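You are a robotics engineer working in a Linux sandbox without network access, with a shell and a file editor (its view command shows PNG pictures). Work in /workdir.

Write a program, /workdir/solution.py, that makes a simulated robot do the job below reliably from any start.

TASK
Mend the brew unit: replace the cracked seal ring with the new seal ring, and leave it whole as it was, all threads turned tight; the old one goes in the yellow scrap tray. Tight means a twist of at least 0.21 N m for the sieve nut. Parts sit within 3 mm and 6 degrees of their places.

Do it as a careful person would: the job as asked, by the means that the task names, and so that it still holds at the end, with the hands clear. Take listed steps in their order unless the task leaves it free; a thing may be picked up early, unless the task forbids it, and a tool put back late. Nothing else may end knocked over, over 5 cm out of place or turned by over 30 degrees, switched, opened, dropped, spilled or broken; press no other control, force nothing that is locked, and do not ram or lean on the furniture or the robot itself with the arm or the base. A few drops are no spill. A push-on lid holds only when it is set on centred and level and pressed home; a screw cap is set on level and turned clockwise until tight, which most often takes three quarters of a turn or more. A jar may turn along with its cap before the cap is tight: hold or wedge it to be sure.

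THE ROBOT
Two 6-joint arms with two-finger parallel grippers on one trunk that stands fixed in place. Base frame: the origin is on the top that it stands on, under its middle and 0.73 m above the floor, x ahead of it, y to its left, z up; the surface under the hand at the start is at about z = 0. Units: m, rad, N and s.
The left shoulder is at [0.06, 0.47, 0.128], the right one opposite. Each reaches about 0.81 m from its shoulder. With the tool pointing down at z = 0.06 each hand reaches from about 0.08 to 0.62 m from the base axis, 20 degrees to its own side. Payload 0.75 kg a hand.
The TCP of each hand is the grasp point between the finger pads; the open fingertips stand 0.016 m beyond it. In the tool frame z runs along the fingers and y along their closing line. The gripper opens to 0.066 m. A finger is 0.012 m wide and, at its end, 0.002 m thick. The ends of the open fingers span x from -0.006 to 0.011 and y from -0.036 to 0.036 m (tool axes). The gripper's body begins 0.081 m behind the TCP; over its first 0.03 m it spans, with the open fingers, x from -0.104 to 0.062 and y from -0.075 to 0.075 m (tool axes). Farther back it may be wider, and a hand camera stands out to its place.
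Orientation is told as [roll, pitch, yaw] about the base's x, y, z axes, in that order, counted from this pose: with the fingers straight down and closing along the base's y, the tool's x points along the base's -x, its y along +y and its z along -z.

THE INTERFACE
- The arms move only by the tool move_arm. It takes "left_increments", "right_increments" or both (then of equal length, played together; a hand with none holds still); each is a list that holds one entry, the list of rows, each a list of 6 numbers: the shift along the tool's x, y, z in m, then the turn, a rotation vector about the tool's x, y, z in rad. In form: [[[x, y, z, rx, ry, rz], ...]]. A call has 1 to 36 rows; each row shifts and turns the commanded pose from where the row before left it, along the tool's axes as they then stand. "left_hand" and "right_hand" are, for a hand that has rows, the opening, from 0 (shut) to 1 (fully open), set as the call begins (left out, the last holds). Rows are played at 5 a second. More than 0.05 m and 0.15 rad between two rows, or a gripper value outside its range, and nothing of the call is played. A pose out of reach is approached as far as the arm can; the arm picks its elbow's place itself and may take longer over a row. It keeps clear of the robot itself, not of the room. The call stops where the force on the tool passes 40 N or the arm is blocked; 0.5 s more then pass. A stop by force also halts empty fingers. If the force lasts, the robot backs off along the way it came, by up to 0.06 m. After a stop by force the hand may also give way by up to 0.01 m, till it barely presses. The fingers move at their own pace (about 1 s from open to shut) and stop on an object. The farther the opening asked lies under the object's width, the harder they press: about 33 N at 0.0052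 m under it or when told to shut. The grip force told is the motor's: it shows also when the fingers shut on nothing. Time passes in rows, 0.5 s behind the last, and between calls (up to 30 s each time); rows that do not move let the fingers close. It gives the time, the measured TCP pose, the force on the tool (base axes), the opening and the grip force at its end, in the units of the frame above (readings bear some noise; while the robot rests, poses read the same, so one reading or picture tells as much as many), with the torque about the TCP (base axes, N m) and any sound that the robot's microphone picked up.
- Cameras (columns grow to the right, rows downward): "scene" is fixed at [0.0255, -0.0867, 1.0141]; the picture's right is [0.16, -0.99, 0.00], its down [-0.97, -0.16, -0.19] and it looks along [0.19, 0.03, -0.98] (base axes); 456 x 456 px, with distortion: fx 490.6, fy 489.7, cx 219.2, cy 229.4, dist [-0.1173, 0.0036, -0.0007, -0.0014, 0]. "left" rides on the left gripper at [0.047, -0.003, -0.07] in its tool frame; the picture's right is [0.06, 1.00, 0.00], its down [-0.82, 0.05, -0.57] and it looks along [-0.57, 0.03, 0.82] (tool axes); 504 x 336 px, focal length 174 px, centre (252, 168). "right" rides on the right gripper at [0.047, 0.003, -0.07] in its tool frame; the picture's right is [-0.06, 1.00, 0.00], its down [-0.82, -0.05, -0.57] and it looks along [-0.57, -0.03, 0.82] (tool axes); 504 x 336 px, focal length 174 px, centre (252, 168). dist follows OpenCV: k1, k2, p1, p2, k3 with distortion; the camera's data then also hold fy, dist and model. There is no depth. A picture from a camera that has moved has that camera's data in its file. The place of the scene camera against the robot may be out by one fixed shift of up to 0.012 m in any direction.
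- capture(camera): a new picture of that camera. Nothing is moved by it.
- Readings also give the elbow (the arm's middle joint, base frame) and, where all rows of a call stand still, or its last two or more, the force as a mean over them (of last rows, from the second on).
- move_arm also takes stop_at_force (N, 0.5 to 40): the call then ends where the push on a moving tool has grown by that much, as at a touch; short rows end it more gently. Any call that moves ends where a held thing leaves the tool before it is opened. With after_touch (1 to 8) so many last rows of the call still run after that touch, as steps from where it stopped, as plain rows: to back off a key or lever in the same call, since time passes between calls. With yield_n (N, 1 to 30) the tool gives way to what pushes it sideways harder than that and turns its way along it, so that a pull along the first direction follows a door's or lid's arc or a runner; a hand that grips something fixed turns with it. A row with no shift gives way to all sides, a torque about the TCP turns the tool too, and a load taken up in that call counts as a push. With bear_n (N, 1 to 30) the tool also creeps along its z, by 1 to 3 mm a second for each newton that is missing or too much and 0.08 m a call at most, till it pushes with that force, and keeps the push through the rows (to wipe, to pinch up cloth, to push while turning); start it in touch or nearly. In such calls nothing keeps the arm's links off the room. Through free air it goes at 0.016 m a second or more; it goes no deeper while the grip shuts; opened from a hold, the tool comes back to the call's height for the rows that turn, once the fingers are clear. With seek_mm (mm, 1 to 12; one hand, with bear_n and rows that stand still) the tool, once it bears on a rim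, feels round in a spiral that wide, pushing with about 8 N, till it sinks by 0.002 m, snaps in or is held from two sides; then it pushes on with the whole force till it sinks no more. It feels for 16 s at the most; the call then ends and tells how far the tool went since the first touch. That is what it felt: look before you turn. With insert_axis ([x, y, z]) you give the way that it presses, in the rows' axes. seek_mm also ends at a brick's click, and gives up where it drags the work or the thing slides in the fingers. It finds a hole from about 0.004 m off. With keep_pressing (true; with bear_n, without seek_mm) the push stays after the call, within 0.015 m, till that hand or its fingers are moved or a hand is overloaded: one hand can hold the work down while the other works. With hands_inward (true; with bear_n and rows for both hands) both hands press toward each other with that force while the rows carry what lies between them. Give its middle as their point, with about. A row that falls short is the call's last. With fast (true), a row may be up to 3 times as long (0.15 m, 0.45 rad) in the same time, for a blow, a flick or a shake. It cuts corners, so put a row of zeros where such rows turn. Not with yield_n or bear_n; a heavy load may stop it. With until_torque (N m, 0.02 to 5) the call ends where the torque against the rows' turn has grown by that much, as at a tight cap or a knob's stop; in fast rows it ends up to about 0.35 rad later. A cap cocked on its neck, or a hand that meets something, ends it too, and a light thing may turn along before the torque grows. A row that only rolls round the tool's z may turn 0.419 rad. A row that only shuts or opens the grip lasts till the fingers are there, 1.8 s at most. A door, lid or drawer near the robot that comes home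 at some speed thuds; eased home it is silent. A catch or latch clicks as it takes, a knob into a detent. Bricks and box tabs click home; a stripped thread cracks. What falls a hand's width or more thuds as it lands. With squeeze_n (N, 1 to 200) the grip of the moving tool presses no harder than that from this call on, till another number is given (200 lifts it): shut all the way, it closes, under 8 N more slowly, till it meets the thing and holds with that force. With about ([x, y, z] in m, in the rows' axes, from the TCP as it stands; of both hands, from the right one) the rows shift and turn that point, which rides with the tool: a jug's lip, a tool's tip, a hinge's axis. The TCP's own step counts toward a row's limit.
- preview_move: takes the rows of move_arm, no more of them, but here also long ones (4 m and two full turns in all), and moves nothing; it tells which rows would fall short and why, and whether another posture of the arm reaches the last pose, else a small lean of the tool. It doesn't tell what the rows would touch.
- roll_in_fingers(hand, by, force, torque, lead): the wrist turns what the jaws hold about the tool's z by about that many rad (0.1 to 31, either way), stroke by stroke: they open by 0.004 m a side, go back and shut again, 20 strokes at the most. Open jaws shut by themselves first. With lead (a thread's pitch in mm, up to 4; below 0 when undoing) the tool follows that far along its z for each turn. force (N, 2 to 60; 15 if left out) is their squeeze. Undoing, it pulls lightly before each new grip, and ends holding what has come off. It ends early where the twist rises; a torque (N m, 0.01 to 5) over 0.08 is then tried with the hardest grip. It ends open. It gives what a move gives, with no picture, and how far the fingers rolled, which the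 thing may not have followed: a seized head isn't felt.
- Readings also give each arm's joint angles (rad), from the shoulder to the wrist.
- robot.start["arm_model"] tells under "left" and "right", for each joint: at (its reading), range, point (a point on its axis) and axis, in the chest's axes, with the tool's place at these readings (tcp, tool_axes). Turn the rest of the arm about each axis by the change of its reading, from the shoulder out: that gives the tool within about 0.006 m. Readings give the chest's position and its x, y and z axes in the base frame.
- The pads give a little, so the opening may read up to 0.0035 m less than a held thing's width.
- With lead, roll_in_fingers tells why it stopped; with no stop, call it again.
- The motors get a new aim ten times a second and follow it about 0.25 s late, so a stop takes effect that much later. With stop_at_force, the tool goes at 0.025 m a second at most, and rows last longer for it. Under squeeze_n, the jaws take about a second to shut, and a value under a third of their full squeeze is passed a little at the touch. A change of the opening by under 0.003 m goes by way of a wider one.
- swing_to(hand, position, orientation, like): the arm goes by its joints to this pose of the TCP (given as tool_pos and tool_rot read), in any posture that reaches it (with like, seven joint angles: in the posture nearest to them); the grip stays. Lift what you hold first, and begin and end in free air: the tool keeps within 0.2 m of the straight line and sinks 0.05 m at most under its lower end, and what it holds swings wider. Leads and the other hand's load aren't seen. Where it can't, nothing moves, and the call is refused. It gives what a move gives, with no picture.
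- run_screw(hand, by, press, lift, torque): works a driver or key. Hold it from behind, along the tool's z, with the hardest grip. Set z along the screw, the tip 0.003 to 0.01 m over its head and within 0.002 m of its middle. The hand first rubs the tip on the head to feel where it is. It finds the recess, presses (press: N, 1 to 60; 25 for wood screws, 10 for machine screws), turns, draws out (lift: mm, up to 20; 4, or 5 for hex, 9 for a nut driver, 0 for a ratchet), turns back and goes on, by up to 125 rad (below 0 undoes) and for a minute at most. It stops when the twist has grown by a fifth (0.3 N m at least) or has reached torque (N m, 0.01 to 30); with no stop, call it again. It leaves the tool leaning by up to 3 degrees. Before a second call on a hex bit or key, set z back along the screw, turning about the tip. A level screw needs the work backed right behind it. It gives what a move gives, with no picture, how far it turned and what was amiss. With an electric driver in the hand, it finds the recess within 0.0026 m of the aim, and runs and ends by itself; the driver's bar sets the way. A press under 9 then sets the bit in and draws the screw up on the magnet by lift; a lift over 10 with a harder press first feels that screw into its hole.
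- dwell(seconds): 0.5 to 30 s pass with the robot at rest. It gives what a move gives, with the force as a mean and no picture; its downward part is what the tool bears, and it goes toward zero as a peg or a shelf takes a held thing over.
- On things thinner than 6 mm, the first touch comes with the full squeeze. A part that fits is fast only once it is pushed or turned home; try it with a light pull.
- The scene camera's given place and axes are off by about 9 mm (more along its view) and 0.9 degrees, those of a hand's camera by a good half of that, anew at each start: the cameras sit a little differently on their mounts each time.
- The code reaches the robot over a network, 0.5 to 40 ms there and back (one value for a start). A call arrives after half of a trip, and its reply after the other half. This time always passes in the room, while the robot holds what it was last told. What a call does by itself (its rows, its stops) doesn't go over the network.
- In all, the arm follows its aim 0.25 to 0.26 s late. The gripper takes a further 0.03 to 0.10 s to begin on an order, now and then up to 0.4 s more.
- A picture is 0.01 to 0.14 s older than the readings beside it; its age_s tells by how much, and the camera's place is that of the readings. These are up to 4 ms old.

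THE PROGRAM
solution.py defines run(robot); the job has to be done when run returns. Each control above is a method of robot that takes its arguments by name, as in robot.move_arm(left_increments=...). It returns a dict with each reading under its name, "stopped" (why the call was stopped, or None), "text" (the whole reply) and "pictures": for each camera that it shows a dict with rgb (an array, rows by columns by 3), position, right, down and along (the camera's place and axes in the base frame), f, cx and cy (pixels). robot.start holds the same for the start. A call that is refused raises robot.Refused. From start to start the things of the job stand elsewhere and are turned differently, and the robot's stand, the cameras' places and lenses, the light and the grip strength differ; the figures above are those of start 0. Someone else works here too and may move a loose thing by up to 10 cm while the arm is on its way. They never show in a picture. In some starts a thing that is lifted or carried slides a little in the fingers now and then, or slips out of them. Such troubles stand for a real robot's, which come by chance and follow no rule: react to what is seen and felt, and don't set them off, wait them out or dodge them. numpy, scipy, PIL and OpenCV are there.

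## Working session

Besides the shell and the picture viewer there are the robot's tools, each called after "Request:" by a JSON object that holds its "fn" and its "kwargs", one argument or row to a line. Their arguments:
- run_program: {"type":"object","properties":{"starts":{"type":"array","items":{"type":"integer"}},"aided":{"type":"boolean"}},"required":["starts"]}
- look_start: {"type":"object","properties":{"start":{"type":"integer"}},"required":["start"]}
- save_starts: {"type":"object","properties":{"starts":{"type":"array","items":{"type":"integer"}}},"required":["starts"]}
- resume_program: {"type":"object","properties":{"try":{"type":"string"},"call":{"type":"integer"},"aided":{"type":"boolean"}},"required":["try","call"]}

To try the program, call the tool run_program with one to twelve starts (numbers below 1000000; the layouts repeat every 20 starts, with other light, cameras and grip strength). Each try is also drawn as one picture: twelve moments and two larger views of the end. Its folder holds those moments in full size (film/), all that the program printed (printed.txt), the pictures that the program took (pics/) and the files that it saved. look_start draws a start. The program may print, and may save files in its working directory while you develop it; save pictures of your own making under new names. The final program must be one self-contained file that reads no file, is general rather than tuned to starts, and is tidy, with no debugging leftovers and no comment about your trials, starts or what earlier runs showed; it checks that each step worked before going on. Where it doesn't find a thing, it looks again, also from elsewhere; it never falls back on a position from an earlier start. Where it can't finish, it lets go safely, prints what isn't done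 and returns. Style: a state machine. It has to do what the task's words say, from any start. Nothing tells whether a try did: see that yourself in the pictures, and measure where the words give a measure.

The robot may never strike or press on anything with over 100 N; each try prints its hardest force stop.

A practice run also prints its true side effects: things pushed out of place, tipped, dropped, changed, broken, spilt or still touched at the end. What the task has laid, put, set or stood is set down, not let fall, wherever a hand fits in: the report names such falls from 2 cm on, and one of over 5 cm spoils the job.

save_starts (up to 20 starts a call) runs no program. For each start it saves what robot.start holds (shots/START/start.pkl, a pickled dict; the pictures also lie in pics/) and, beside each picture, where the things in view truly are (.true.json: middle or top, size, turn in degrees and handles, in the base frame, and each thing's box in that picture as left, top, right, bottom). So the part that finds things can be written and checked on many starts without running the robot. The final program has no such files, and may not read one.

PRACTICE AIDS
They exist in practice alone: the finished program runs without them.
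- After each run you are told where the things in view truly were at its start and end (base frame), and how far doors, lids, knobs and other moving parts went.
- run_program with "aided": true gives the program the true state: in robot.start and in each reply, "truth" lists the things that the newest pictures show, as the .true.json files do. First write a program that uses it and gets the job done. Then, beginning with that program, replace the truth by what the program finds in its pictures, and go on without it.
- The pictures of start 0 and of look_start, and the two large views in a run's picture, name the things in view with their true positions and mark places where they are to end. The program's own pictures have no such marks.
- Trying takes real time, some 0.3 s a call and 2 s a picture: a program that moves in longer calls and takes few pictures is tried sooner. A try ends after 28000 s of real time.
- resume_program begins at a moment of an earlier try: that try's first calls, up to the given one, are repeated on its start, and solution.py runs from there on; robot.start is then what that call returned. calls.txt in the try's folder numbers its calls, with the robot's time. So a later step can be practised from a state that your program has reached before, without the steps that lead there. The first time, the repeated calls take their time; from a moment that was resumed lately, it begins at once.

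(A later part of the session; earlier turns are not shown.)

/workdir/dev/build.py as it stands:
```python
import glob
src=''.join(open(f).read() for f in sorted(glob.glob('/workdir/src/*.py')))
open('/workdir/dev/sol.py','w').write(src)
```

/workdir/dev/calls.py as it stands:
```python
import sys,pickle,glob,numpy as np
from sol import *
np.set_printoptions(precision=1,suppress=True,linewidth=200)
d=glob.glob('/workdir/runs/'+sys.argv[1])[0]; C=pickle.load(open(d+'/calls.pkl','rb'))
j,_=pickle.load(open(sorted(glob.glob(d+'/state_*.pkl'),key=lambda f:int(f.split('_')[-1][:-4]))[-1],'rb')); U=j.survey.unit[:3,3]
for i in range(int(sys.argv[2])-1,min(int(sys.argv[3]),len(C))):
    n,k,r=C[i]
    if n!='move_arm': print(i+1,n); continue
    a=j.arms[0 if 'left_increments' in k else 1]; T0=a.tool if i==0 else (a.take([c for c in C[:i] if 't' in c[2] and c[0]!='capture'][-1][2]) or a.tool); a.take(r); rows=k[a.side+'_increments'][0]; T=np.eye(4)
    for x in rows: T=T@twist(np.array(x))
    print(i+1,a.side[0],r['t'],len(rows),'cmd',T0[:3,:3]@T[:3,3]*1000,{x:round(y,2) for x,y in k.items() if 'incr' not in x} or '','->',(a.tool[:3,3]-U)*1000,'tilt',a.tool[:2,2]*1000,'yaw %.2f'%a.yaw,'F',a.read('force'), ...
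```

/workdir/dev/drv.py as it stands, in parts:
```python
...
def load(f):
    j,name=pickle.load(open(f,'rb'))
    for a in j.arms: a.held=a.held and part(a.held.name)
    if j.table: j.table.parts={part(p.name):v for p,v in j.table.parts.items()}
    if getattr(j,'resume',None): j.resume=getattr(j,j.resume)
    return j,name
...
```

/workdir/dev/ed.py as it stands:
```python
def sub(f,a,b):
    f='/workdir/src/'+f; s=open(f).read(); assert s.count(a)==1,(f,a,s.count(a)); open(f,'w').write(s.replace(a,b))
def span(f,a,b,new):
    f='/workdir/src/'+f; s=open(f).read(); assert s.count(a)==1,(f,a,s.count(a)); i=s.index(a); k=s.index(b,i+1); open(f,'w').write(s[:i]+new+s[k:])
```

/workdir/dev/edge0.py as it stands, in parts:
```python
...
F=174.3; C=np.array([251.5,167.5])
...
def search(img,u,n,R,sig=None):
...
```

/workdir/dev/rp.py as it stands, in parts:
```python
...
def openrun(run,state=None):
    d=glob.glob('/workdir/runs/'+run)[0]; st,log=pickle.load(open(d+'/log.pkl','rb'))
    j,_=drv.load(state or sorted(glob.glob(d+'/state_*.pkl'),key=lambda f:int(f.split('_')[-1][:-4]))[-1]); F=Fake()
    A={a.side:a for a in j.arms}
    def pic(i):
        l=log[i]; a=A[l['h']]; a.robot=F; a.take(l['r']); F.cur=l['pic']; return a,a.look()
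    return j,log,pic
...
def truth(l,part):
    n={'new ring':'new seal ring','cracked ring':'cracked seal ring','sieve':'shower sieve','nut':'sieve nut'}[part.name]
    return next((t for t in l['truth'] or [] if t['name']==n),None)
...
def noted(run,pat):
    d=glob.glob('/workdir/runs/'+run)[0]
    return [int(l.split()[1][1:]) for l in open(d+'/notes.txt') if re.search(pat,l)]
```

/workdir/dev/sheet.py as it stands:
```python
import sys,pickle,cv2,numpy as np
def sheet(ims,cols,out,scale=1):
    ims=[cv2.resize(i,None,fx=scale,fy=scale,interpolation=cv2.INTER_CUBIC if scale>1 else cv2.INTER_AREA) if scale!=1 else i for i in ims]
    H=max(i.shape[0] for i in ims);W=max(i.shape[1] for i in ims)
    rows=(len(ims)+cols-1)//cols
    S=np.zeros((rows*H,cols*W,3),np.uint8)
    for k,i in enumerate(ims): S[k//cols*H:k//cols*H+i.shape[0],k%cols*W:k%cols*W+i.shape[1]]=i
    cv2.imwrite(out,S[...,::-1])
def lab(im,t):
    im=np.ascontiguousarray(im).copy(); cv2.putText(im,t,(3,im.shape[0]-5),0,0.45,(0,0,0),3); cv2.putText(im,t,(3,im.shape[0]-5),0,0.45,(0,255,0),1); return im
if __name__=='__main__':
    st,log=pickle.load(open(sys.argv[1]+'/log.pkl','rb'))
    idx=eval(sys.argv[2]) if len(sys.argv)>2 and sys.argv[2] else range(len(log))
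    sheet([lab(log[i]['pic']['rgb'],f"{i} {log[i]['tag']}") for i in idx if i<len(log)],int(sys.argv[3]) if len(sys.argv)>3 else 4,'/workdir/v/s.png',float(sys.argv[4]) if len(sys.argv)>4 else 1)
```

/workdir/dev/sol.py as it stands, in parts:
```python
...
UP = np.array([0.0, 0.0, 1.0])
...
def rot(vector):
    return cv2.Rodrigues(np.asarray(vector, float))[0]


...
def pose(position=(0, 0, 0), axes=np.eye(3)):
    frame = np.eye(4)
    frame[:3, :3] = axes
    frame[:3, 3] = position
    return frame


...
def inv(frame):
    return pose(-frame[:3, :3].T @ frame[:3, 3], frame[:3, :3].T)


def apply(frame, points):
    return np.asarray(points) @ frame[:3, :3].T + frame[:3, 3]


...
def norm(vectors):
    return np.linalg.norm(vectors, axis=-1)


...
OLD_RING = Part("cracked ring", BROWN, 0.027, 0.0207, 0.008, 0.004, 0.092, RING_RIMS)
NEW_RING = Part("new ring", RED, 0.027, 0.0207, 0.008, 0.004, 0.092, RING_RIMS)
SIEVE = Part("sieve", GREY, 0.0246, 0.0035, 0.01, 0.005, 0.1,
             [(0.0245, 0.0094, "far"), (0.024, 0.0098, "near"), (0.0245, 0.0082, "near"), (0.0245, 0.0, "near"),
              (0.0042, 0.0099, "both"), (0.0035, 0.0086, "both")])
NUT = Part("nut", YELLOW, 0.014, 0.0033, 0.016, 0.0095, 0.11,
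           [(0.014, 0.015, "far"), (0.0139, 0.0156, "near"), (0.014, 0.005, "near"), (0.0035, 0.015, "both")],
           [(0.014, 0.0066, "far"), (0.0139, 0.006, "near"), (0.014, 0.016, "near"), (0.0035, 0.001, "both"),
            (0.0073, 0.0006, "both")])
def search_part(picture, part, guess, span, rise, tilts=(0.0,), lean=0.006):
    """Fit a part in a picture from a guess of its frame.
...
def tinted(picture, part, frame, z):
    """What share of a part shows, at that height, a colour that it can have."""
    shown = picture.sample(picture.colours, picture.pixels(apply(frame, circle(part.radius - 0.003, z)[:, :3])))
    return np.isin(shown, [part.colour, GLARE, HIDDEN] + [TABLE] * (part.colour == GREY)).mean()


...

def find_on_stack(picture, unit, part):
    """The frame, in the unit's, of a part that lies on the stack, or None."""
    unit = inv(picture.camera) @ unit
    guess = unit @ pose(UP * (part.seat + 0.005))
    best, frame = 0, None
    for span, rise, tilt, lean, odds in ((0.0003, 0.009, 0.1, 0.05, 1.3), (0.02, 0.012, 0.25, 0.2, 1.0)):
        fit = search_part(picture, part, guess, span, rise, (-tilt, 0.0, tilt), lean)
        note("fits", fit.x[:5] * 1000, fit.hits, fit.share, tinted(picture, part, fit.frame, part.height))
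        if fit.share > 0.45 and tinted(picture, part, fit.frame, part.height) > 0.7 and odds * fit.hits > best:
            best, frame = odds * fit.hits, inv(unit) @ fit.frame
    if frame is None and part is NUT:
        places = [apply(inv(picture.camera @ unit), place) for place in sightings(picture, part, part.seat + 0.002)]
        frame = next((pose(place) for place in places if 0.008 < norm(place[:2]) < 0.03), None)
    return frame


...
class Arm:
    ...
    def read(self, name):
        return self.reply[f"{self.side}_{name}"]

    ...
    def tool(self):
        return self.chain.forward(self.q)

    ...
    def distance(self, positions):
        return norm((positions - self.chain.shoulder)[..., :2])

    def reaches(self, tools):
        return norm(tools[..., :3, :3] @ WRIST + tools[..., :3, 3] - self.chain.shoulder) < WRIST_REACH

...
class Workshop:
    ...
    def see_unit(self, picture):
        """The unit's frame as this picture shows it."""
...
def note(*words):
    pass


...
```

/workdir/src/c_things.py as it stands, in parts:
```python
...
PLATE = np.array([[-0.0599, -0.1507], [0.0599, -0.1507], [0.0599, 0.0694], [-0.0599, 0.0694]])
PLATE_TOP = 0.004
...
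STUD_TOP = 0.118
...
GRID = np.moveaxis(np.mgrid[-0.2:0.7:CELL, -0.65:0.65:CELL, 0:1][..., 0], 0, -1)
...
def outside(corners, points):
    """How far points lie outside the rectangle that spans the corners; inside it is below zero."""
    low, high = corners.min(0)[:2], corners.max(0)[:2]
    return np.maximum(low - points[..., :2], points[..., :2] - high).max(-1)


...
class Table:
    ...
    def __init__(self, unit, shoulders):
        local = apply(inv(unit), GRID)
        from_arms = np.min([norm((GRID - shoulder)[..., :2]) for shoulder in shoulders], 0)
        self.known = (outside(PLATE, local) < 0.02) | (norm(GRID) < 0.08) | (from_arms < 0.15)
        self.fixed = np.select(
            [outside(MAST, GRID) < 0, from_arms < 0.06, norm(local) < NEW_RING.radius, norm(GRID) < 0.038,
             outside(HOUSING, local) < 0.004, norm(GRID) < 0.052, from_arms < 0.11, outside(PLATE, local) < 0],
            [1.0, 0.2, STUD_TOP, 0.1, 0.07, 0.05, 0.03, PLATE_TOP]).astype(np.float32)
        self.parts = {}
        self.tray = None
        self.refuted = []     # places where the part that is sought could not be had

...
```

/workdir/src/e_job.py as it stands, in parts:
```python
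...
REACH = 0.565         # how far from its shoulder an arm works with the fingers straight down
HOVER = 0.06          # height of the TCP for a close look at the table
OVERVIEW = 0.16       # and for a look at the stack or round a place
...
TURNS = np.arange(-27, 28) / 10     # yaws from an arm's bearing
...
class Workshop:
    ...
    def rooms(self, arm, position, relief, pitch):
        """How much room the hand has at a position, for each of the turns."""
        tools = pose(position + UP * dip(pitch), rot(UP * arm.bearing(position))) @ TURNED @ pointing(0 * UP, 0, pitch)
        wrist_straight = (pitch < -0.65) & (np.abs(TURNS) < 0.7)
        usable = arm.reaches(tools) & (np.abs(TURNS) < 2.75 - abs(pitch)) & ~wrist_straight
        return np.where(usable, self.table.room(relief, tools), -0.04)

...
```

```bash
cd /workdir/dev; cat > t13.py <<'E'
from rp import *
import re,collections
out,ch,q=pickle.load(open('/workdir/runs/040_start0/prev.pkl','rb'))
print(collections.Counter(re.sub(r'[-\d.]+','#',o[3]['text'])[:200] for o in out).most_common(12))
T=collections.defaultdict(list)
for r,t,p,rep in out:
    m=re.search(r"row 3: ([^;]*); short by ([\d.]+) m and ([\d.]+)",rep['text'])
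    T[t,p].append('  ok ' if 'every' in rep['text'] else (f"{r+float(m[2]):.2f}"+('b' if 'body' in m[1] else 'j') if m else ' ??? '))
for k,v in T.items(): print(k,*v)
print(ch.points,ch.axes,ch.limits,ch.at)
E
python3 t13.py; python3 calls.py 039_start21 0 0 | head -3; grep -n "out of reach" /workdir/runs/039_start21/calls.txt | head -3
```

```text
[('every row is in reach', 157), ("left hand would fall short: row # (row #: the arm would meet the robot's body; short by # m and # rad; no clear posture reaches the last pose from here)", 96), ("left hand would fall short: row # (row #: the arm would meet the robot's body; short by # m and # rad; no clear posture reaches the last pose from here; it does with the tool turned by [#, #, #] rad a", 27)]
(0, -0.8) 0.23b 0.23b 0.23b 0.23b 0.23b   ok    ok    ok 
(0, -0.4) 0.21b 0.21b 0.21b 0.21b 0.21b   ok    ok    ok 
(0, 0) 0.13b 0.13b   ok    ok    ok    ok    ok    ok 
(0, 0.4) 0.11b   ok    ok    ok    ok    ok    ok    ok 
(0, 0.8) 0.11b   ok    ok    ok    ok    ok    ok    ok 
(0.5, -0.8) 0.23b 0.23b 0.23b 0.23b 0.23b   ok    ok    ok 
(0.5, -0.4) 0.19b 0.19b 0.19b 0.19b   ok    ok    ok    ok 
(0.5, 0) 0.16b 0.16b 0.16b   ok    ok    ok    ok    ok 
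(0.5, 0.4) 0.13b 0.13b   ok    ok    ok    ok    ok    ok 
(0.5, 0.8) 0.12b 0.12b   ok    ok    ok    ok    ok    ok 
(1, -0.8) 0.22b 0.22b 0.23b 0.22b 0.22b   ok    ok    ok 
(1, -0.4) 0.19b 0.19b 0.19b 0.19b   ok    ok    ok    ok 
(1, 0) 0.18b 0.18b 0.18b 0.18b   ok    ok    ok    ok 
(1, 0.4) 0.16b 0.16b 0.16b   ok    ok    ok    ok    ok 
(1, 0.8) 0.15b 0.15b 0.15b   ok    ok    ok    ok    ok 
(1.5, -0.8) 0.18b 0.18b 0.18b 0.18b   ok    ok    ok    ok 
(1.5, -0.4) 0.18b 0.18b 0.18b 0.18b   ok    ok    ok    ok 
(1.5, 0) 0.18b 0.18b 0.18b 0.18b   ok    ok    ok    ok 
(1.5, 0.4) 0.18b 0.18b 0.18b 0.18b   ok    ok    ok    ok 
(1.5, 0.8) 0.17b 0.17b 0.17b   ok    ok    ok    ok    ok 
(2, -0.8) 0.15b 0.15b 0.15b   ok    ok    ok    ok    ok 
(2, -0.4) 0.17b 0.17b 0.17b   ok    ok    ok    ok    ok 
(2, 0) 0.18b 0.18b 0.18b 0.18b   ok    ok    ok    ok 
(2, 0.4) 0.20b 0.20b 0.19b 0.20b   ok    ok    ok    ok 
(2, 0.8) 0.21b 0.21b 0.21b 0.21b 0.21b   ok    ok    ok 
(2.5, -0.8) 0.13b 0.13b   ok    ok    ok    ok    ok    ok 
(2.5, -0.4) 0.14b 0.14b   ok    ok    ok    ok    ok    ok 
(2.5, 0) 0.17b 0.17b 0.17b   ok    ok    ok    ok    ok 
(2.5, 0.4) 0.21b 0.22b 0.22b 0.22b 0.22b   ok    ok    ok 
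(2.5, 0.8) 0.23b 0.23b 0.24b 0.24b 0.24b 0.24b   ok    ok 
(-1.5, -0.8) 0.17b 0.17b 0.17b   ok    ok    ok    ok    ok 
(-1.5, -0.4) 0.18b 0.18b 0.18b 0.18b   ok    ok    ok    ok 
(-1.5, 0) 0.18b 0.18b 0.18b 0.18b   ok    ok    ok    ok 
(-1.5, 0.4) 0.18b 0.18b 0.18b 0.18b   ok    ok    ok    ok 
(-1.5, 0.8) 0.17b 0.17b 0.17b   ok    ok    ok    ok    ok 
[[0.1 0.5 0.1]
 [0.1 0.5 0.1]
 [0.1 0.3 0.4]
 [0.2 0.2 0.4]
 [0.3 0.1 0.5]
 [0.3 0.1 0.4]] [[ 0.   0.  -1. ]
 [ 0.9  0.5  0. ]
 [ 0.9  0.5  0. ]
 [-0.5  0.8 -0.3]
 [ 0.9  0.5 -0. ]
 [ 0.  -0.   1. ]] [[-3.1  3.1]
 [-1.8  1.2]
 [ 0.   3.1]
 [-3.1  3.1]
 [-1.8  2.2]
 [-3.1  3.1]] [1.1 0.3 1.  0.  1.9 1. ]
0 l 726.5 22 cmd [-11.6 -19.2 238.5]  -> [  8.2 167.7 288.4] tilt [-6.1  3.7] yaw -1.50 F [-2.9, 4.1, -6.0] 0.06 w 0.0662 
```

```bash
cd /workdir/dev; cat > /tmp/e.py <<'E'
import sys; sys.path.insert(0,'/workdir/dev')
from ed import *
sub('e_job.py','''        usable = arm.reaches(tools) & (np.abs(TURNS) < 2.75 - abs(pitch)) & ~wrist_straight
''','''        cramped = arm.distance(position) + 0.09 * pitch * np.cos(TURNS) < ELBOW_ROOM
        usable = arm.reaches(tools) & (np.abs(TURNS) < 2.75 - abs(pitch)) & ~wrist_straight & ~cramped
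''')
sub('e_job.py','''HOVER = 0.06 ''','''ELBOW_ROOM = 0.195    # and how near to it
HOVER = 0.06 ''')
sub('c_things.py','''norm(GRID) < 0.052, from_arms < 0.11, outside(PLATE, local) < 0],
            [1.0, 0.2, STUD_TOP, 0.1, 0.07, 0.05, 0.03, PLATE_TOP])''','''norm(GRID) < 0.052, outside(PLATE, local) < 0],
            [1.0, 0.2, STUD_TOP, 0.1, 0.07, 0.05, PLATE_TOP])''')
E
python3 /tmp/e.py; python3 build.py; grep -n "INJECT\|TROUBLE\| stack " ../runs/039_start28/notes.txt | sed 's/  */ /g' | cut -c1-150 | head -20;  grep -n "INJECT\|TROUBLE\|lying sieve" ../runs/039_start23/notes.txt | sed 's/  */ /g' | cut -c1-150 | head -40
```

```text
17:c21 p9 t44 stack nut [ 0.2 -0.7 109.9 -36.8 -9.2] 
60:c143 p23 t260 INJECT new ring [309. 138.1 155.4] 
61:c146 p23 t264 TROUBLE the new ring is not in the hand 
67:c152 p24 t271 stack new ring None 
68:c195 p44 t370 TROUBLE the new ring is nowhere to be seen 
74:c202 p45 t385 stack new ring None 
75:c245 p65 t485 TROUBLE the new ring is nowhere to be seen 
81:c252 p66 t500 stack new ring None 
82:c295 p86 t599 TROUBLE the new ring is nowhere to be seen 
40:c96 p15 t175 lying sieve [175. 192.5] 0.85 [ -0.4 -0. 100. ] | sieve(188, 190, 5, 0)
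78:c162 p29 t281 lying sieve [175. 190.] 0.81 [ -0.4 0. 100. ] 
80:c169 p29 t293 INJECT sieve [261.1 118.5 153.6] 
81:c172 p29 t297 TROUBLE the sieve is not in the hand 
88:c182 p32 t312 lying sieve [157.5 127.5] 0.79 [ -0.1 0. 100. ] 
90:c184 p33 t317 lying sieve [157.5 125. ] 0.77 [ 0.2 0.1 100. ] 
92:c191 p33 t331 INJECT sieve [213.1 112.1 157.3] 
93:c194 p33 t338 TROUBLE the sieve is not in the hand 
100:c204 p36 t352 lying sieve [127.5 272.5] 0.0 [ 0. 0. 100.] 
101:c206 p37 t356 lying sieve [ 97.5 122.5] 0.0 [ 0. -0. 100.] 
102:c211 p39 t367 lying sieve [ 230. -295.] -0.13 [ -0. -0. 100.] 
103:c213 p40 t370 lying sieve [230. 135.] 0.45 [ 0. 0.1 100. ] 
104:c213 p40 t370 lying sieve [ 125. -175.] 0.0 [ 0. -0. 100.] 
105:c220 p43 t387 lying sieve [447.5 197.5] 0.0 [ 0. 0. 100.] 
106:c222 p44 t390 lying sieve [250. 135.] 0.39 [ -0. 0. 100.] 
107:c225 p45 t400 lying sieve [245. -42.5] -0.01 [ -0. 0. 100.] 
108:c225 p45 t400 lying sieve [ 352.5 -192.5] -0.1 [ 0. -0. 100.] 
109:c236 p50 t430 lying sieve [ 97.5 117.5] 0.0 [ -0. 0. 100.] 
110:c243 p53 t449 lying sieve [215. 137.5] 0.4 [ -0. -0.1 100. ] 
111:c247 p55 t461 lying sieve [ 75. -120.] 0.0 [ -0. 0. 100.] 
112:c247 p55 t461 TROUBLE the sieve is nowhere to be seen 
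119:c258 p58 t483 lying sieve [130. 272.5] 0.0 [ 0. 0. 100.] 
120:c260 p59 t487 lying sieve [ 97.5 122.5] 0.0 [ 0. -0. 100.] 
121:c265 p61 t498 lying sieve [ 230. -295.] -0.05 [ -0. 0. 100.] 
122:c265 p61 t498 lying sieve [ 195. -192.5] 0.0 [ -0. 0. 100.] 
123:c267 p62 t501 lying sieve [500. -52.5] 0.36 [ -0.1 0. 100. ] 
124:c267 p62 t501 lying sieve [232.5 137.5] 0.36 [ -0. -0. 100.] 
125:c267 p62 t501 lying sieve [ 125. -175.] 0.0 [ 0. -0. 100.] 
126:c274 p65 t518 lying sieve [507.5 20. ] 0.68 [74.8 -8.9 65.8] 
128:c274 p65 t518 TROUBLE there is no room for the fingers at the sieve 
131:c281 p66 t528 lying sieve [127.5 270. ] 0.0 [ 0. 0. 100.] 
132:c283 p67 t532 lying sieve [ 95. 127.5] 0.0 [ 0.1 -0. 100. ] 
133:c288 p69 t542 lying sieve [ 230. -295.] -0.1 [ 0. -0. 100.] 
134:c288 p69 t542 lying sieve [ 195. -192.5] 0.0 [ -0. 0. 100.] 
135:c290 p70 t546 lying sieve [ 182.5 -152.5] 0.0 [ 0. -0. 100.] 
136:c290 p70 t546 lying sieve [230. 137.5] 0.39 [ -0. 0. 100.] 
137:c290 p70 t546 lying sieve [ 125. -175.] 0.0 [ 0. 0. 100.] 
138:c296 p72 t563 lying sieve [195. 130.] 0.25 [-16.4 -4.1 98.6] 
139:c296 p72 t563 lying sieve [232.5 120. ] 0.46 [-16.1 10.5 98.1] 
140:c296 p72 t563 lying sieve [252.5 150. ] 0.21 [-74. 19. 64.6] 
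```

```bash
cd /workdir/dev; cat > t14.py <<'E'
from rp import *
ims=[]
for run,idx in (('039_start28',(24,25)),('039_start23',(35,39,40,41,42,43))):
    j,log,pic=openrun(run)
    for i in idx:
        a,p=pic(i); ims.append(lab(p.rgb[:280,50:450],f'{run} {i}')); print(i,a.side,a.tool[:3,3]*1000,truth(log[i],SIEVE if '23' in run else NEW_RING))
sheet(ims,4,'/tmp/s.png')
E
python3 t14.py
```

```text
24 left [246.9 138.  155.9] {'name': 'new seal ring', 'centre': [0.319, 0.147, 0.097], 'size': [0.054, 0.054, 0.008], 'yaw': -27.0, 'tilt': 37, 'foot_top_z': [0.072, 0.123]}
25 left [307.9 136.9 163.2] {'name': 'new seal ring', 'centre': [0.319, 0.147, 0.097], 'size': [0.054, 0.054, 0.008], 'yaw': -27.0, 'tilt': 37, 'foot_top_z': [0.072, 0.123]}
35 left [296.2  89.8 162.4] {'name': 'shower sieve', 'centre': [0.229, 0.112, 0.023], 'size': [0.049, 0.047, 0.01], 'yaw': 76.0, 'tilt': 90, 'foot_top_z': [-0.007, 0.054]}
39 right [ 220.4 -309.6  290.4] {'name': 'shower sieve', 'centre': [0.229, 0.112, 0.023], 'size': [0.049, 0.047, 0.01], 'yaw': 76.0, 'tilt': 90, 'foot_top_z': [-0.007, 0.054]}
40 right [ 199.4 -119.8  286.4] {'name': 'shower sieve', 'centre': [0.229, 0.112, 0.023], 'size': [0.049, 0.047, 0.01], 'yaw': 76.0, 'tilt': 90, 'foot_top_z': [-0.007, 0.054]}
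41 right [ 200.6 -119.   291.6] {'name': 'shower sieve', 'centre': [0.229, 0.112, 0.023], 'size': [0.049, 0.047, 0.01], 'yaw': 76.0, 'tilt': 90, 'foot_top_z': [-0.007, 0.054]}
42 left [297.3 179.1 159.5] {'name': 'shower sieve', 'centre': [0.229, 0.112, 0.023], 'size': [0.049, 0.047, 0.01], 'yaw': 76.0, 'tilt': 90, 'foot_top_z': [-0.007, 0.054]}
43 left [375.8  87.  158.9] {'name': 'shower sieve', 'centre': [0.229, 0.112, 0.023], 'size': [0.049, 0.047, 0.01], 'yaw': 76.0, 'tilt': 90, 'foot_top_z': [-0.007, 0.054]}
```

View /tmp/s.png

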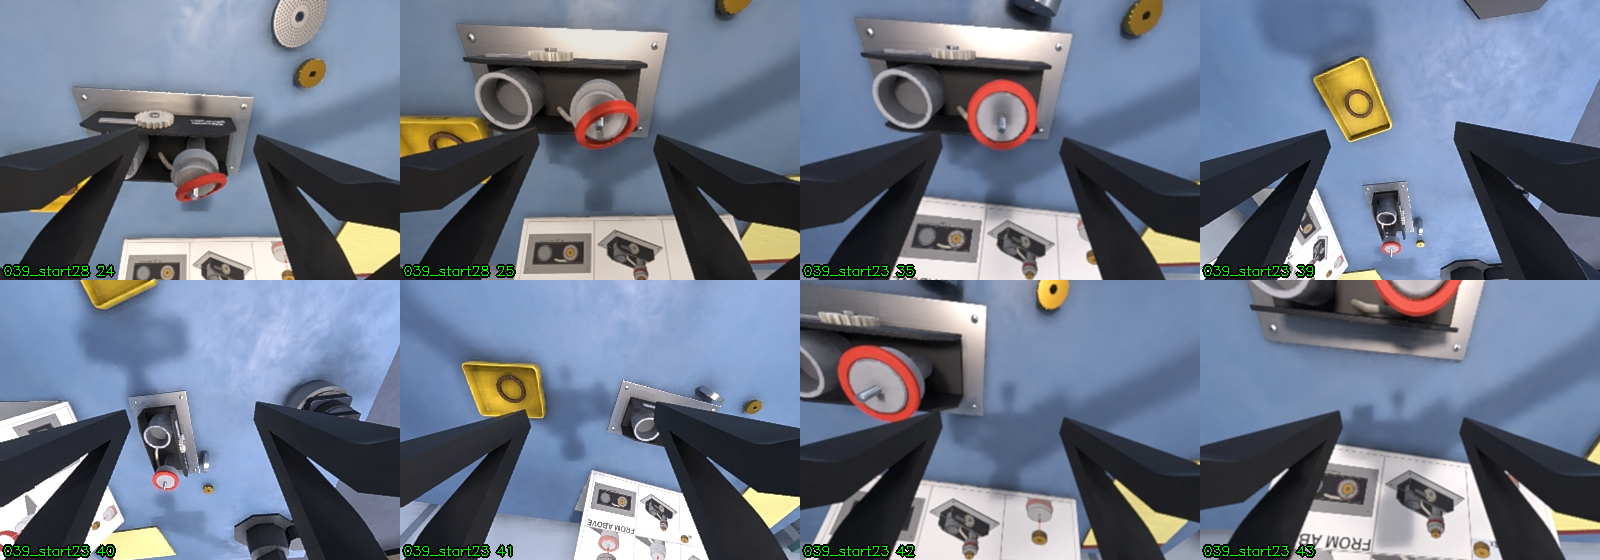

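```bash
cd /workdir/dev; cat > t15.py <<'E'
import glob,re
K={'new ring':'new','cracked ring':'old','sieve':'sieve','nut':'nut'}
for d in sorted(glob.glob('/workdir/runs/0[23]*/notes.txt')):
    L=open(d).read().split('\n'); inj=False
    for k,l in enumerate(L):
        if 'STATE' in l: st=l.split()[4]
        if 'INJECT' in l: inj=l.split('[')[1][:22]
        m=re.search(r'TROUBLE the (.*) is not in the hand',l)
        if m:
            pat=K[m[1]]+r'\([^)]*\)'
            b=re.findall(pat,' '.join(L[:k])); a=re.findall(pat,' '.join(L[k:]))
            print(d.split('/')[-2],st,'INJ' if inj else 'real',b[-1:] ,a[:1]); inj=False
E
python3 t15.py | awk '!s[$1 $2 $4 $5 $6]++' | cut -c1-130
```

```text
031_start2 start_nut real ['nut(216, 253, 8, 0)'] ['nut(208, 302, 8, 180)']
031_start5 park_nut real ['nut(160, 90, 118, 0)'] ['nut(101, 307, 8, 0)']
031_start5 seat_sieve real ['sieve(123, 229, 5, 0)'] ['sieve(121, 230, 5, 0)']
031_start6 seat_new_ring real ['new(118, 150, 4, 0)'] ['new(122, 156, 4, 0)']
031_start8 park_sieve real ['sieve(310, 140, 105, 0)'] ['sieve(225, 141, 5, 0)']
034_start7 park_nut real ['nut(260, 140, 118, 0)'] ['nut(354, 350, 8, 0)']
034_start7 seat_new_ring real ['new(138, 153, 4, 0)'] ['new(198, 236, 12, 171)']
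034_start8 scrap_old_ring real ['old(400, -77, 140, 1)'] ['old(399, -78, 8, 0)']
034_start9 seat_sieve real ['sieve(201, 294, 5, 0)'] ['sieve(202, 212, 10, 11)']
035_start10 unscrew_nut real ['nut(210, 90, 118, 0)'] ['nut(191, 96, 124, 90)']
035_start13 seat_sieve real ['sieve(126, 208, 5, 0)'] ['sieve(141, 163, 14, 22)']
035_start13 seat_sieve real ['sieve(141, 163, 14, 22)'] ['sieve(141, 165, 14, 22)']
035_start17 park_nut real ['nut(260, 140, 118, 0)'] ['nut(183, 355, 8, 0)']
035_start19 seat_sieve real ['sieve(186, 221, 5, 0)'] ['sieve(185, 225, 5, 0)']
035_start9 park_sieve real ['sieve(210, 140, 105, 0)'] ['sieve(231, 259, 5, 0)']
039_start20 park_sieve real ['sieve(260, 90, 105, 0)'] ['sieve(260, 89, 105, 0)']
039_start20 scrap_old_ring INJ ['old(260, 90, 96, 0)'] ['old(190, 19, 8, 8)']
039_start21 park_nut real ['nut(210, 140, 118, 0)'] ['nut(210, 315, 13, 90)']
039_start21 park_sieve INJ ['sieve(210, 140, 105, 0)'] ['sieve(168, 368, 5, 0)']
039_start21 scrap_old_ring INJ ['old(286, -135, 144, 1)'] ['old(289, -130, 8, 0)']
039_start21 seat_new_ring INJ ['new(-11, -145, 4, 0)'] ['new(78, -131, 4, 0)']
039_start21 start_nut real ['nut(218, 306, 13, 90)'] ['nut(272, 381, 8, 180)']
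039_start22 park_nut INJ ['nut(310, 140, 118, 0)'] ['nut(245, 240, 8, 0)']
039_start22 scrap_old_ring INJ ['old(153, -3, 4, 0)'] ['old(428, -102, 8, 180)']
039_start22 start_nut real ['nut(245, 240, 8, 0)'] ['nut(138, 410, 8, 180)']
039_start23 seat_sieve INJ ['sieve(188, 190, 5, 0)'] ['sieve(171, 126, 5, 0)']
039_start23 seat_sieve INJ ['sieve(171, 126, 5, 0)'] ['sieve(229, 112, 23, 90)']
039_start25 scrap_old_ring INJ ['old(138, -108, 4, 0)'] ['old(154, -144, 4, 0)']
039_start25 seat_new_ring INJ ['new(143, -111, 4, 0)'] ['new(146, -68, 8, 9)']
039_start25 seat_sieve INJ ['sieve(160, 90, 126, 1)'] ['sieve(159, 90, 105, 0)']
039_start26 park_sieve INJ ['sieve(210, 90, 105, 0)'] ['sieve(55, 361, 5, 180)']
039_start26 scrap_old_ring INJ ['old(210, 90, 96, 0)'] ['old(315, -11, 4, 0)']
039_start26 scrap_old_ring INJ ['old(315, -11, 4, 0)'] ['old(307, -96, 4, 180)']
039_start27 park_sieve INJ ['sieve(260, 140, 105, 0)'] ['sieve(218, 305, 5, 0)']
039_start27 scrap_old_ring real ['old(152, -4, 4, 0)'] ['old(348, -163, 8, 0)']
039_start27 seat_new_ring INJ ['new(138, 153, 4, 0)'] ['new(154, 153, 4, 0)']
039_start27 seat_new_ring INJ ['new(154, 153, 4, 0)'] ['new(186, 148, 7, 173)']
039_start28 seat_new_ring INJ ['new(160, -91, 4, 0)'] ['new(319, 147, 97, 37)']
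```

```bash
cd /workdir/runs; ls 034_start8 | grep -v state_ ; grep -A12 "TROUBLE the cracked" 034_start8/notes.txt | sed 's/  */ /g' | cut -c1-140; grep -il "fall\|fell" 03*/*.txt 03*/*.json 2>/dev/null | head
```

```text
calls.pkl
calls.txt
film
film.png
log.pkl
notes.txt
pics
printed.txt
solution.py
c121 p20 t224 TROUBLE the cracked ring is not in the hand 
c121 p20 t224 STATE recover 
c125 p20 t229 STATE scrap_old_ring 
c127 p21 t231 STATE seat_new_ring | old(399, -78, 8, 0)
c127 p21 t231 pick new ring left [167.2 -97.2 0. ] [-0. 0. 1.] 0.02 0.0 0.04 
c130 p22 t241 pick new ring left [124.3 -33. 0. ] [-0. 0. 1.] -0.24 0.0 0.02 | new(118, -32, 4, 0)
c136 p23 t250 grasp new ring [0.7 0.1 0.2] 
c140 p24 t257 held new ring [1.5 0.1 0.5] 81 0.77 [ 1.4 0.1 0.9 -1.5 22.1] 89 | new(308, 141, 131, 1)
c140 p24 t257 unit [0.6 0.3 0.7] 0.94 
c140 p24 t257 align new ring [ 1.5 -0.7 -23.8 5.8 -13.7] 
c146 p25 t264 held new ring [-0.2 0. 0.2] 86 0.82 [-0.1 0.1 0.1 -1.1 -2.1] 85 | new(310, 139, 109, 0)
c146 p25 t264 unit [0.7 0.5 0.6] 0.91 
c146 p25 t264 align new ring [-0.3 0.5 -1.5 4.4 3.1] 
```

```bash
cd /workdir/dev; cat > /tmp/e.py <<'E'
import sys; sys.path.insert(0,'/workdir/dev')
from ed import *
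span('c_things.py','def find_on_stack(','    if frame is None and part is NUT:','''def find_on_stack(picture, unit, part):
    """The frame, in the unit's, of a part that lies on the stack, or None."""
    unit = inv(picture.camera) @ unit
    centred, shifted = (0.0, 0.0003, (-0.1, 0.0, 0.1), 0.05, 1.3), (0.0, 0.02, (-0.25, 0.0, 0.25), 0.2, 1.0)
    hanging = [(yaw, 0.02, (-0.6, 0.6), 0.2, 0.9) for yaw in np.arange(6) * np.pi / 6 if part is not NUT]
    best, frame = 0, None
    for yaw, span, tilts, lean, odds in [centred, shifted] + hanging:
        if best > 0.8 * odds:
            break
        fit = search_part(picture, part, unit @ pose(UP * (part.seat + 0.005), rot(UP * yaw)), span, 0.01, tilts, lean)
        note("fits", yaw, fit.x[:5] * 1000, fit.hits, fit.share, tinted(picture, part, fit.frame, part.height))
        if fit.share > 0.45 and tinted(picture, part, fit.frame, part.height) > 0.7 and odds * fit.share > best:
            best, frame = odds * fit.share, inv(unit) @ fit.frame
''')
E
python3 /tmp/e.py; python3 build.py; cat > t16.py <<'E'
from rp import *
import sol,drv,time
from multiprocessing import Pool
def one(run):
    out=[]
    j,log,pic=openrun(run)
    for part in (SIEVE,NUT,NEW_RING,OLD_RING):
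        for i in noted(run,' stack '+part.name)+([25,46] if run=='039_start28' and part is NEW_RING else []):
            a,p=pic(i); t=truth(log[i],part); t0=time.time(); F=find_on_stack(p,j.see_unit(p),part); u=j.stud
            true=np.r_[np.round((u[0]-0.01)/0.05)*0.05+0.01,np.round((u[1]+0.01)/0.05)*0.05-0.01,0]
            on=t is not None and t['centre'][2]>0.08
            if F is None: ok=not on; e=None
            else:
                e=(j.survey.unit[:3,:3]@apply(F,UP*part.height/2)+true-(t['centre'] if t else 0))*1000; tilt=np.degrees(np.arcsin(norm(F[:2,2]))); ok=on and norm(e)<2 and abs(tilt-min(t['tilt'],180-t['tilt']))<5; e=(e,round(tilt))
            out.append((ok and '28' not in run,run,i,part.name,e,t and (t['centre'],t['tilt']),round(time.time()-t0,1)))
    return out
R=sum(Pool().map(one,[d.split('/')[-1] for d in sorted(glob.glob('/workdir/runs/03[459]_start*'))]),[])
print(len(R))
for r in R:
    if not r[0]: print(*r[1:])
E
python3 t16.py
```

```text
146
034_start9 54 sieve (array([ 18.6, -67.1, 107.1]), 42) ([0.202, 0.212, 0.01], 11) 1.4
034_start9 77 sieve (array([ 18.9, -71.7,  88.3]), 50) ([0.202, 0.212, 0.01], 11) 1.2
034_start9 97 sieve (array([ 20.6, -72. ,  85.7]), 34) ([0.202, 0.212, 0.01], 11) 1.2
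034_start9 120 sieve (array([ 19.4, -78.8, 109.6]), 36) ([0.202, 0.212, 0.01], 11) 1.2
034_start9 166 sieve (array([ 13.4, -71.8,  96.8]), 50) ([0.202, 0.212, 0.01], 11) 1.3
035_start10 50 sieve (array([ 1.1, -0.3, -2.2]), 5) ([0.209, 0.09, 0.105], 0) 0.1
035_start10 11 nut (array([-0.2, -0.3, -4.5]), 0) ([0.191, 0.096, 0.124], 90) 0.3
035_start10 12 nut (array([ 1.1,  1.4, -8.1]), 3) ([0.191, 0.096, 0.124], 90) 0.2
035_start16 35 sieve (array([-0.9, -1.2,  1.5]), 4) ([0.261, 0.141, 0.105], 0) 0.3
035_start9 35 sieve (array([ 0. ,  0.3, -1.8]), 7) ([0.21, 0.14, 0.105], 0) 0.3
039_start28 9 nut (array([ 0.1, -0.4, -0.1]), 2) ([0.31, 0.14, 0.118], 0) 0.1
039_start28 24 new ring None ([0.319, 0.147, 0.097], 37) 1.1
039_start28 45 new ring (array([-7.2, -0.6,  2.7]), 33) ([0.319, 0.147, 0.097], 37) 1.0
039_start28 66 new ring (array([ 0.5, -0.3, -0.1]), 37) ([0.319, 0.147, 0.097], 37) 1.0
039_start28 25 new ring (array([ 1. , -0.2, -0.7]), 37) ([0.319, 0.147, 0.097], 37) 1.6
039_start28 46 new ring (array([ 1.7, -0.2, -1.7]), 35) ([0.319, 0.147, 0.097], 37) 1.6
```

```bash
cd /workdir/dev; cat > t17.py <<'E'
from rp import *
import sol,drv,time
from multiprocessing import Pool
base=[(0.0245, 0.0094, "far"), (0.0245, 0.0082, "near"), (0.0245, 0.0, "near")]
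V={'old':base+[(0.0035, 0.0086, "both")],'E':SIEVE.rims,'A':base+[(0.024,0.0098,'near'),(0.0035, 0.0086, "both")],
  'F':[base[0],base[2],(0.024,0.0098,'near'),(0.0042,0.0099,'both')]}
def one(run):
    out=[]
    j,log,pic=openrun(run); part=SIEVE
    for i in noted(run,' stack '+part.name):
        a,p=pic(i); t=truth(log[i],part); U=inv(p.camera)@j.see_unit(p); on=t is not None and t['centre'][2]>0.08; r=[]
        for v in V.values():
            SIEVE.rims=v
            for span,tl,lean in ((0.0003,(-0.1,0,0.1),0.05),(0.02,(-0.25,0,0.25),0.2)):
                f=search_part(p,part,U@pose(UP*(part.seat+0.005)),span,0.01,tl,lean); r.append([f.x[2]*1000+5,norm(f.x[3:5])*100,f.share*100,tinted(p,part,f.frame,part.height)*100])
        out.append((on,r))
    return out
R=sum(Pool().map(one,[d.split('/')[-1] for d in sorted(glob.glob('/workdir/runs/03[459]_start*'))]),[])
for on in (True,False):
    X=np.array([r for o,r in R if o==on]); print(on,len(X))
    for n in range(X.shape[1]): print(list(V)[n//2],n%2,X[:,n].min(0),np.median(X[:,n],0),X[:,n].max(0))
E
python3 t17.py
```

```text
True 22
old 0 [ -2.3   0.9  63.8 100. ] [  0.2   4.   75.  100. ] [  1.5   9.7  91.5 100. ]
old 1 [ -2.1   1.6  67.7 100. ] [ -0.1   4.1  76.1 100. ] [  3.   12.5  91.5 100. ]
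E 0 [ -2.2   1.3  54.5 100. ] [ -0.3   4.9  62.4 100. ] [  1.5  11.6  73.7 100. ]
E 1 [ -5.9   1.9  57.9 100. ] [ -1.4   6.1  63.2 100. ] [  1.9  11.1  74.4 100. ]
A 0 [ -2.3   1.   53.  100. ] [  0.    4.2  62.6 100. ] [  1.5  11.4  76.9 100. ]
A 1 [-7.8  1.8 59.8 97.9] [ -1.    6.5  64.8 100. ] [  6.8  36.3  76.1 100. ]
F 0 [ -1.9   0.8  63.8 100. ] [ -0.3   3.9  69.  100. ] [  0.7   6.9  85.1 100. ]
F 1 [ -6.5   1.1  65.3 100. ] [ -2.5   6.9  73.3 100. ] [  2.3  13.2  84.  100. ]
False 10
old 0 [-8.2  0.1 49.5  2.1] [-7.3 11.6 56.  24. ] [-5.7 17.8 61.7 31.2]
old 1 [-4.3  6.  63.5  2.1] [-1.7  7.  68.8  2.1] [-1.2  8.1 74.   4.2]
E 0 [-8.2  0.  42.1  2.1] [-7.5 12.6 45.6 22.9] [-7.2 15.3 49.3 27.1]
E 1 [-0.3  5.7 46.6  2.1] [ 1.5  7.7 55.   3.1] [ 2.1 17.2 59.8 18.8]
A 0 [-8.3  0.3 45.8  2.1] [-7.6 13.  48.5 21.9] [-6.7 14.9 51.3 27.1]
A 1 [ 0.2  5.4 53.   2.1] [ 1.8  7.6 58.7  2.1] [ 2.1 15.4 62.6 18.8]
F 0 [-7.7 10.2 47.9 25. ] [-7.  11.  52.4 27.1] [-5.1 21.5 56.4 31.2]
F 1 [-0.8  5.7 56.2  2.1] [ 2.1  7.  66.5  2.1] [ 2.6 16.9 73.1 18.8]
```

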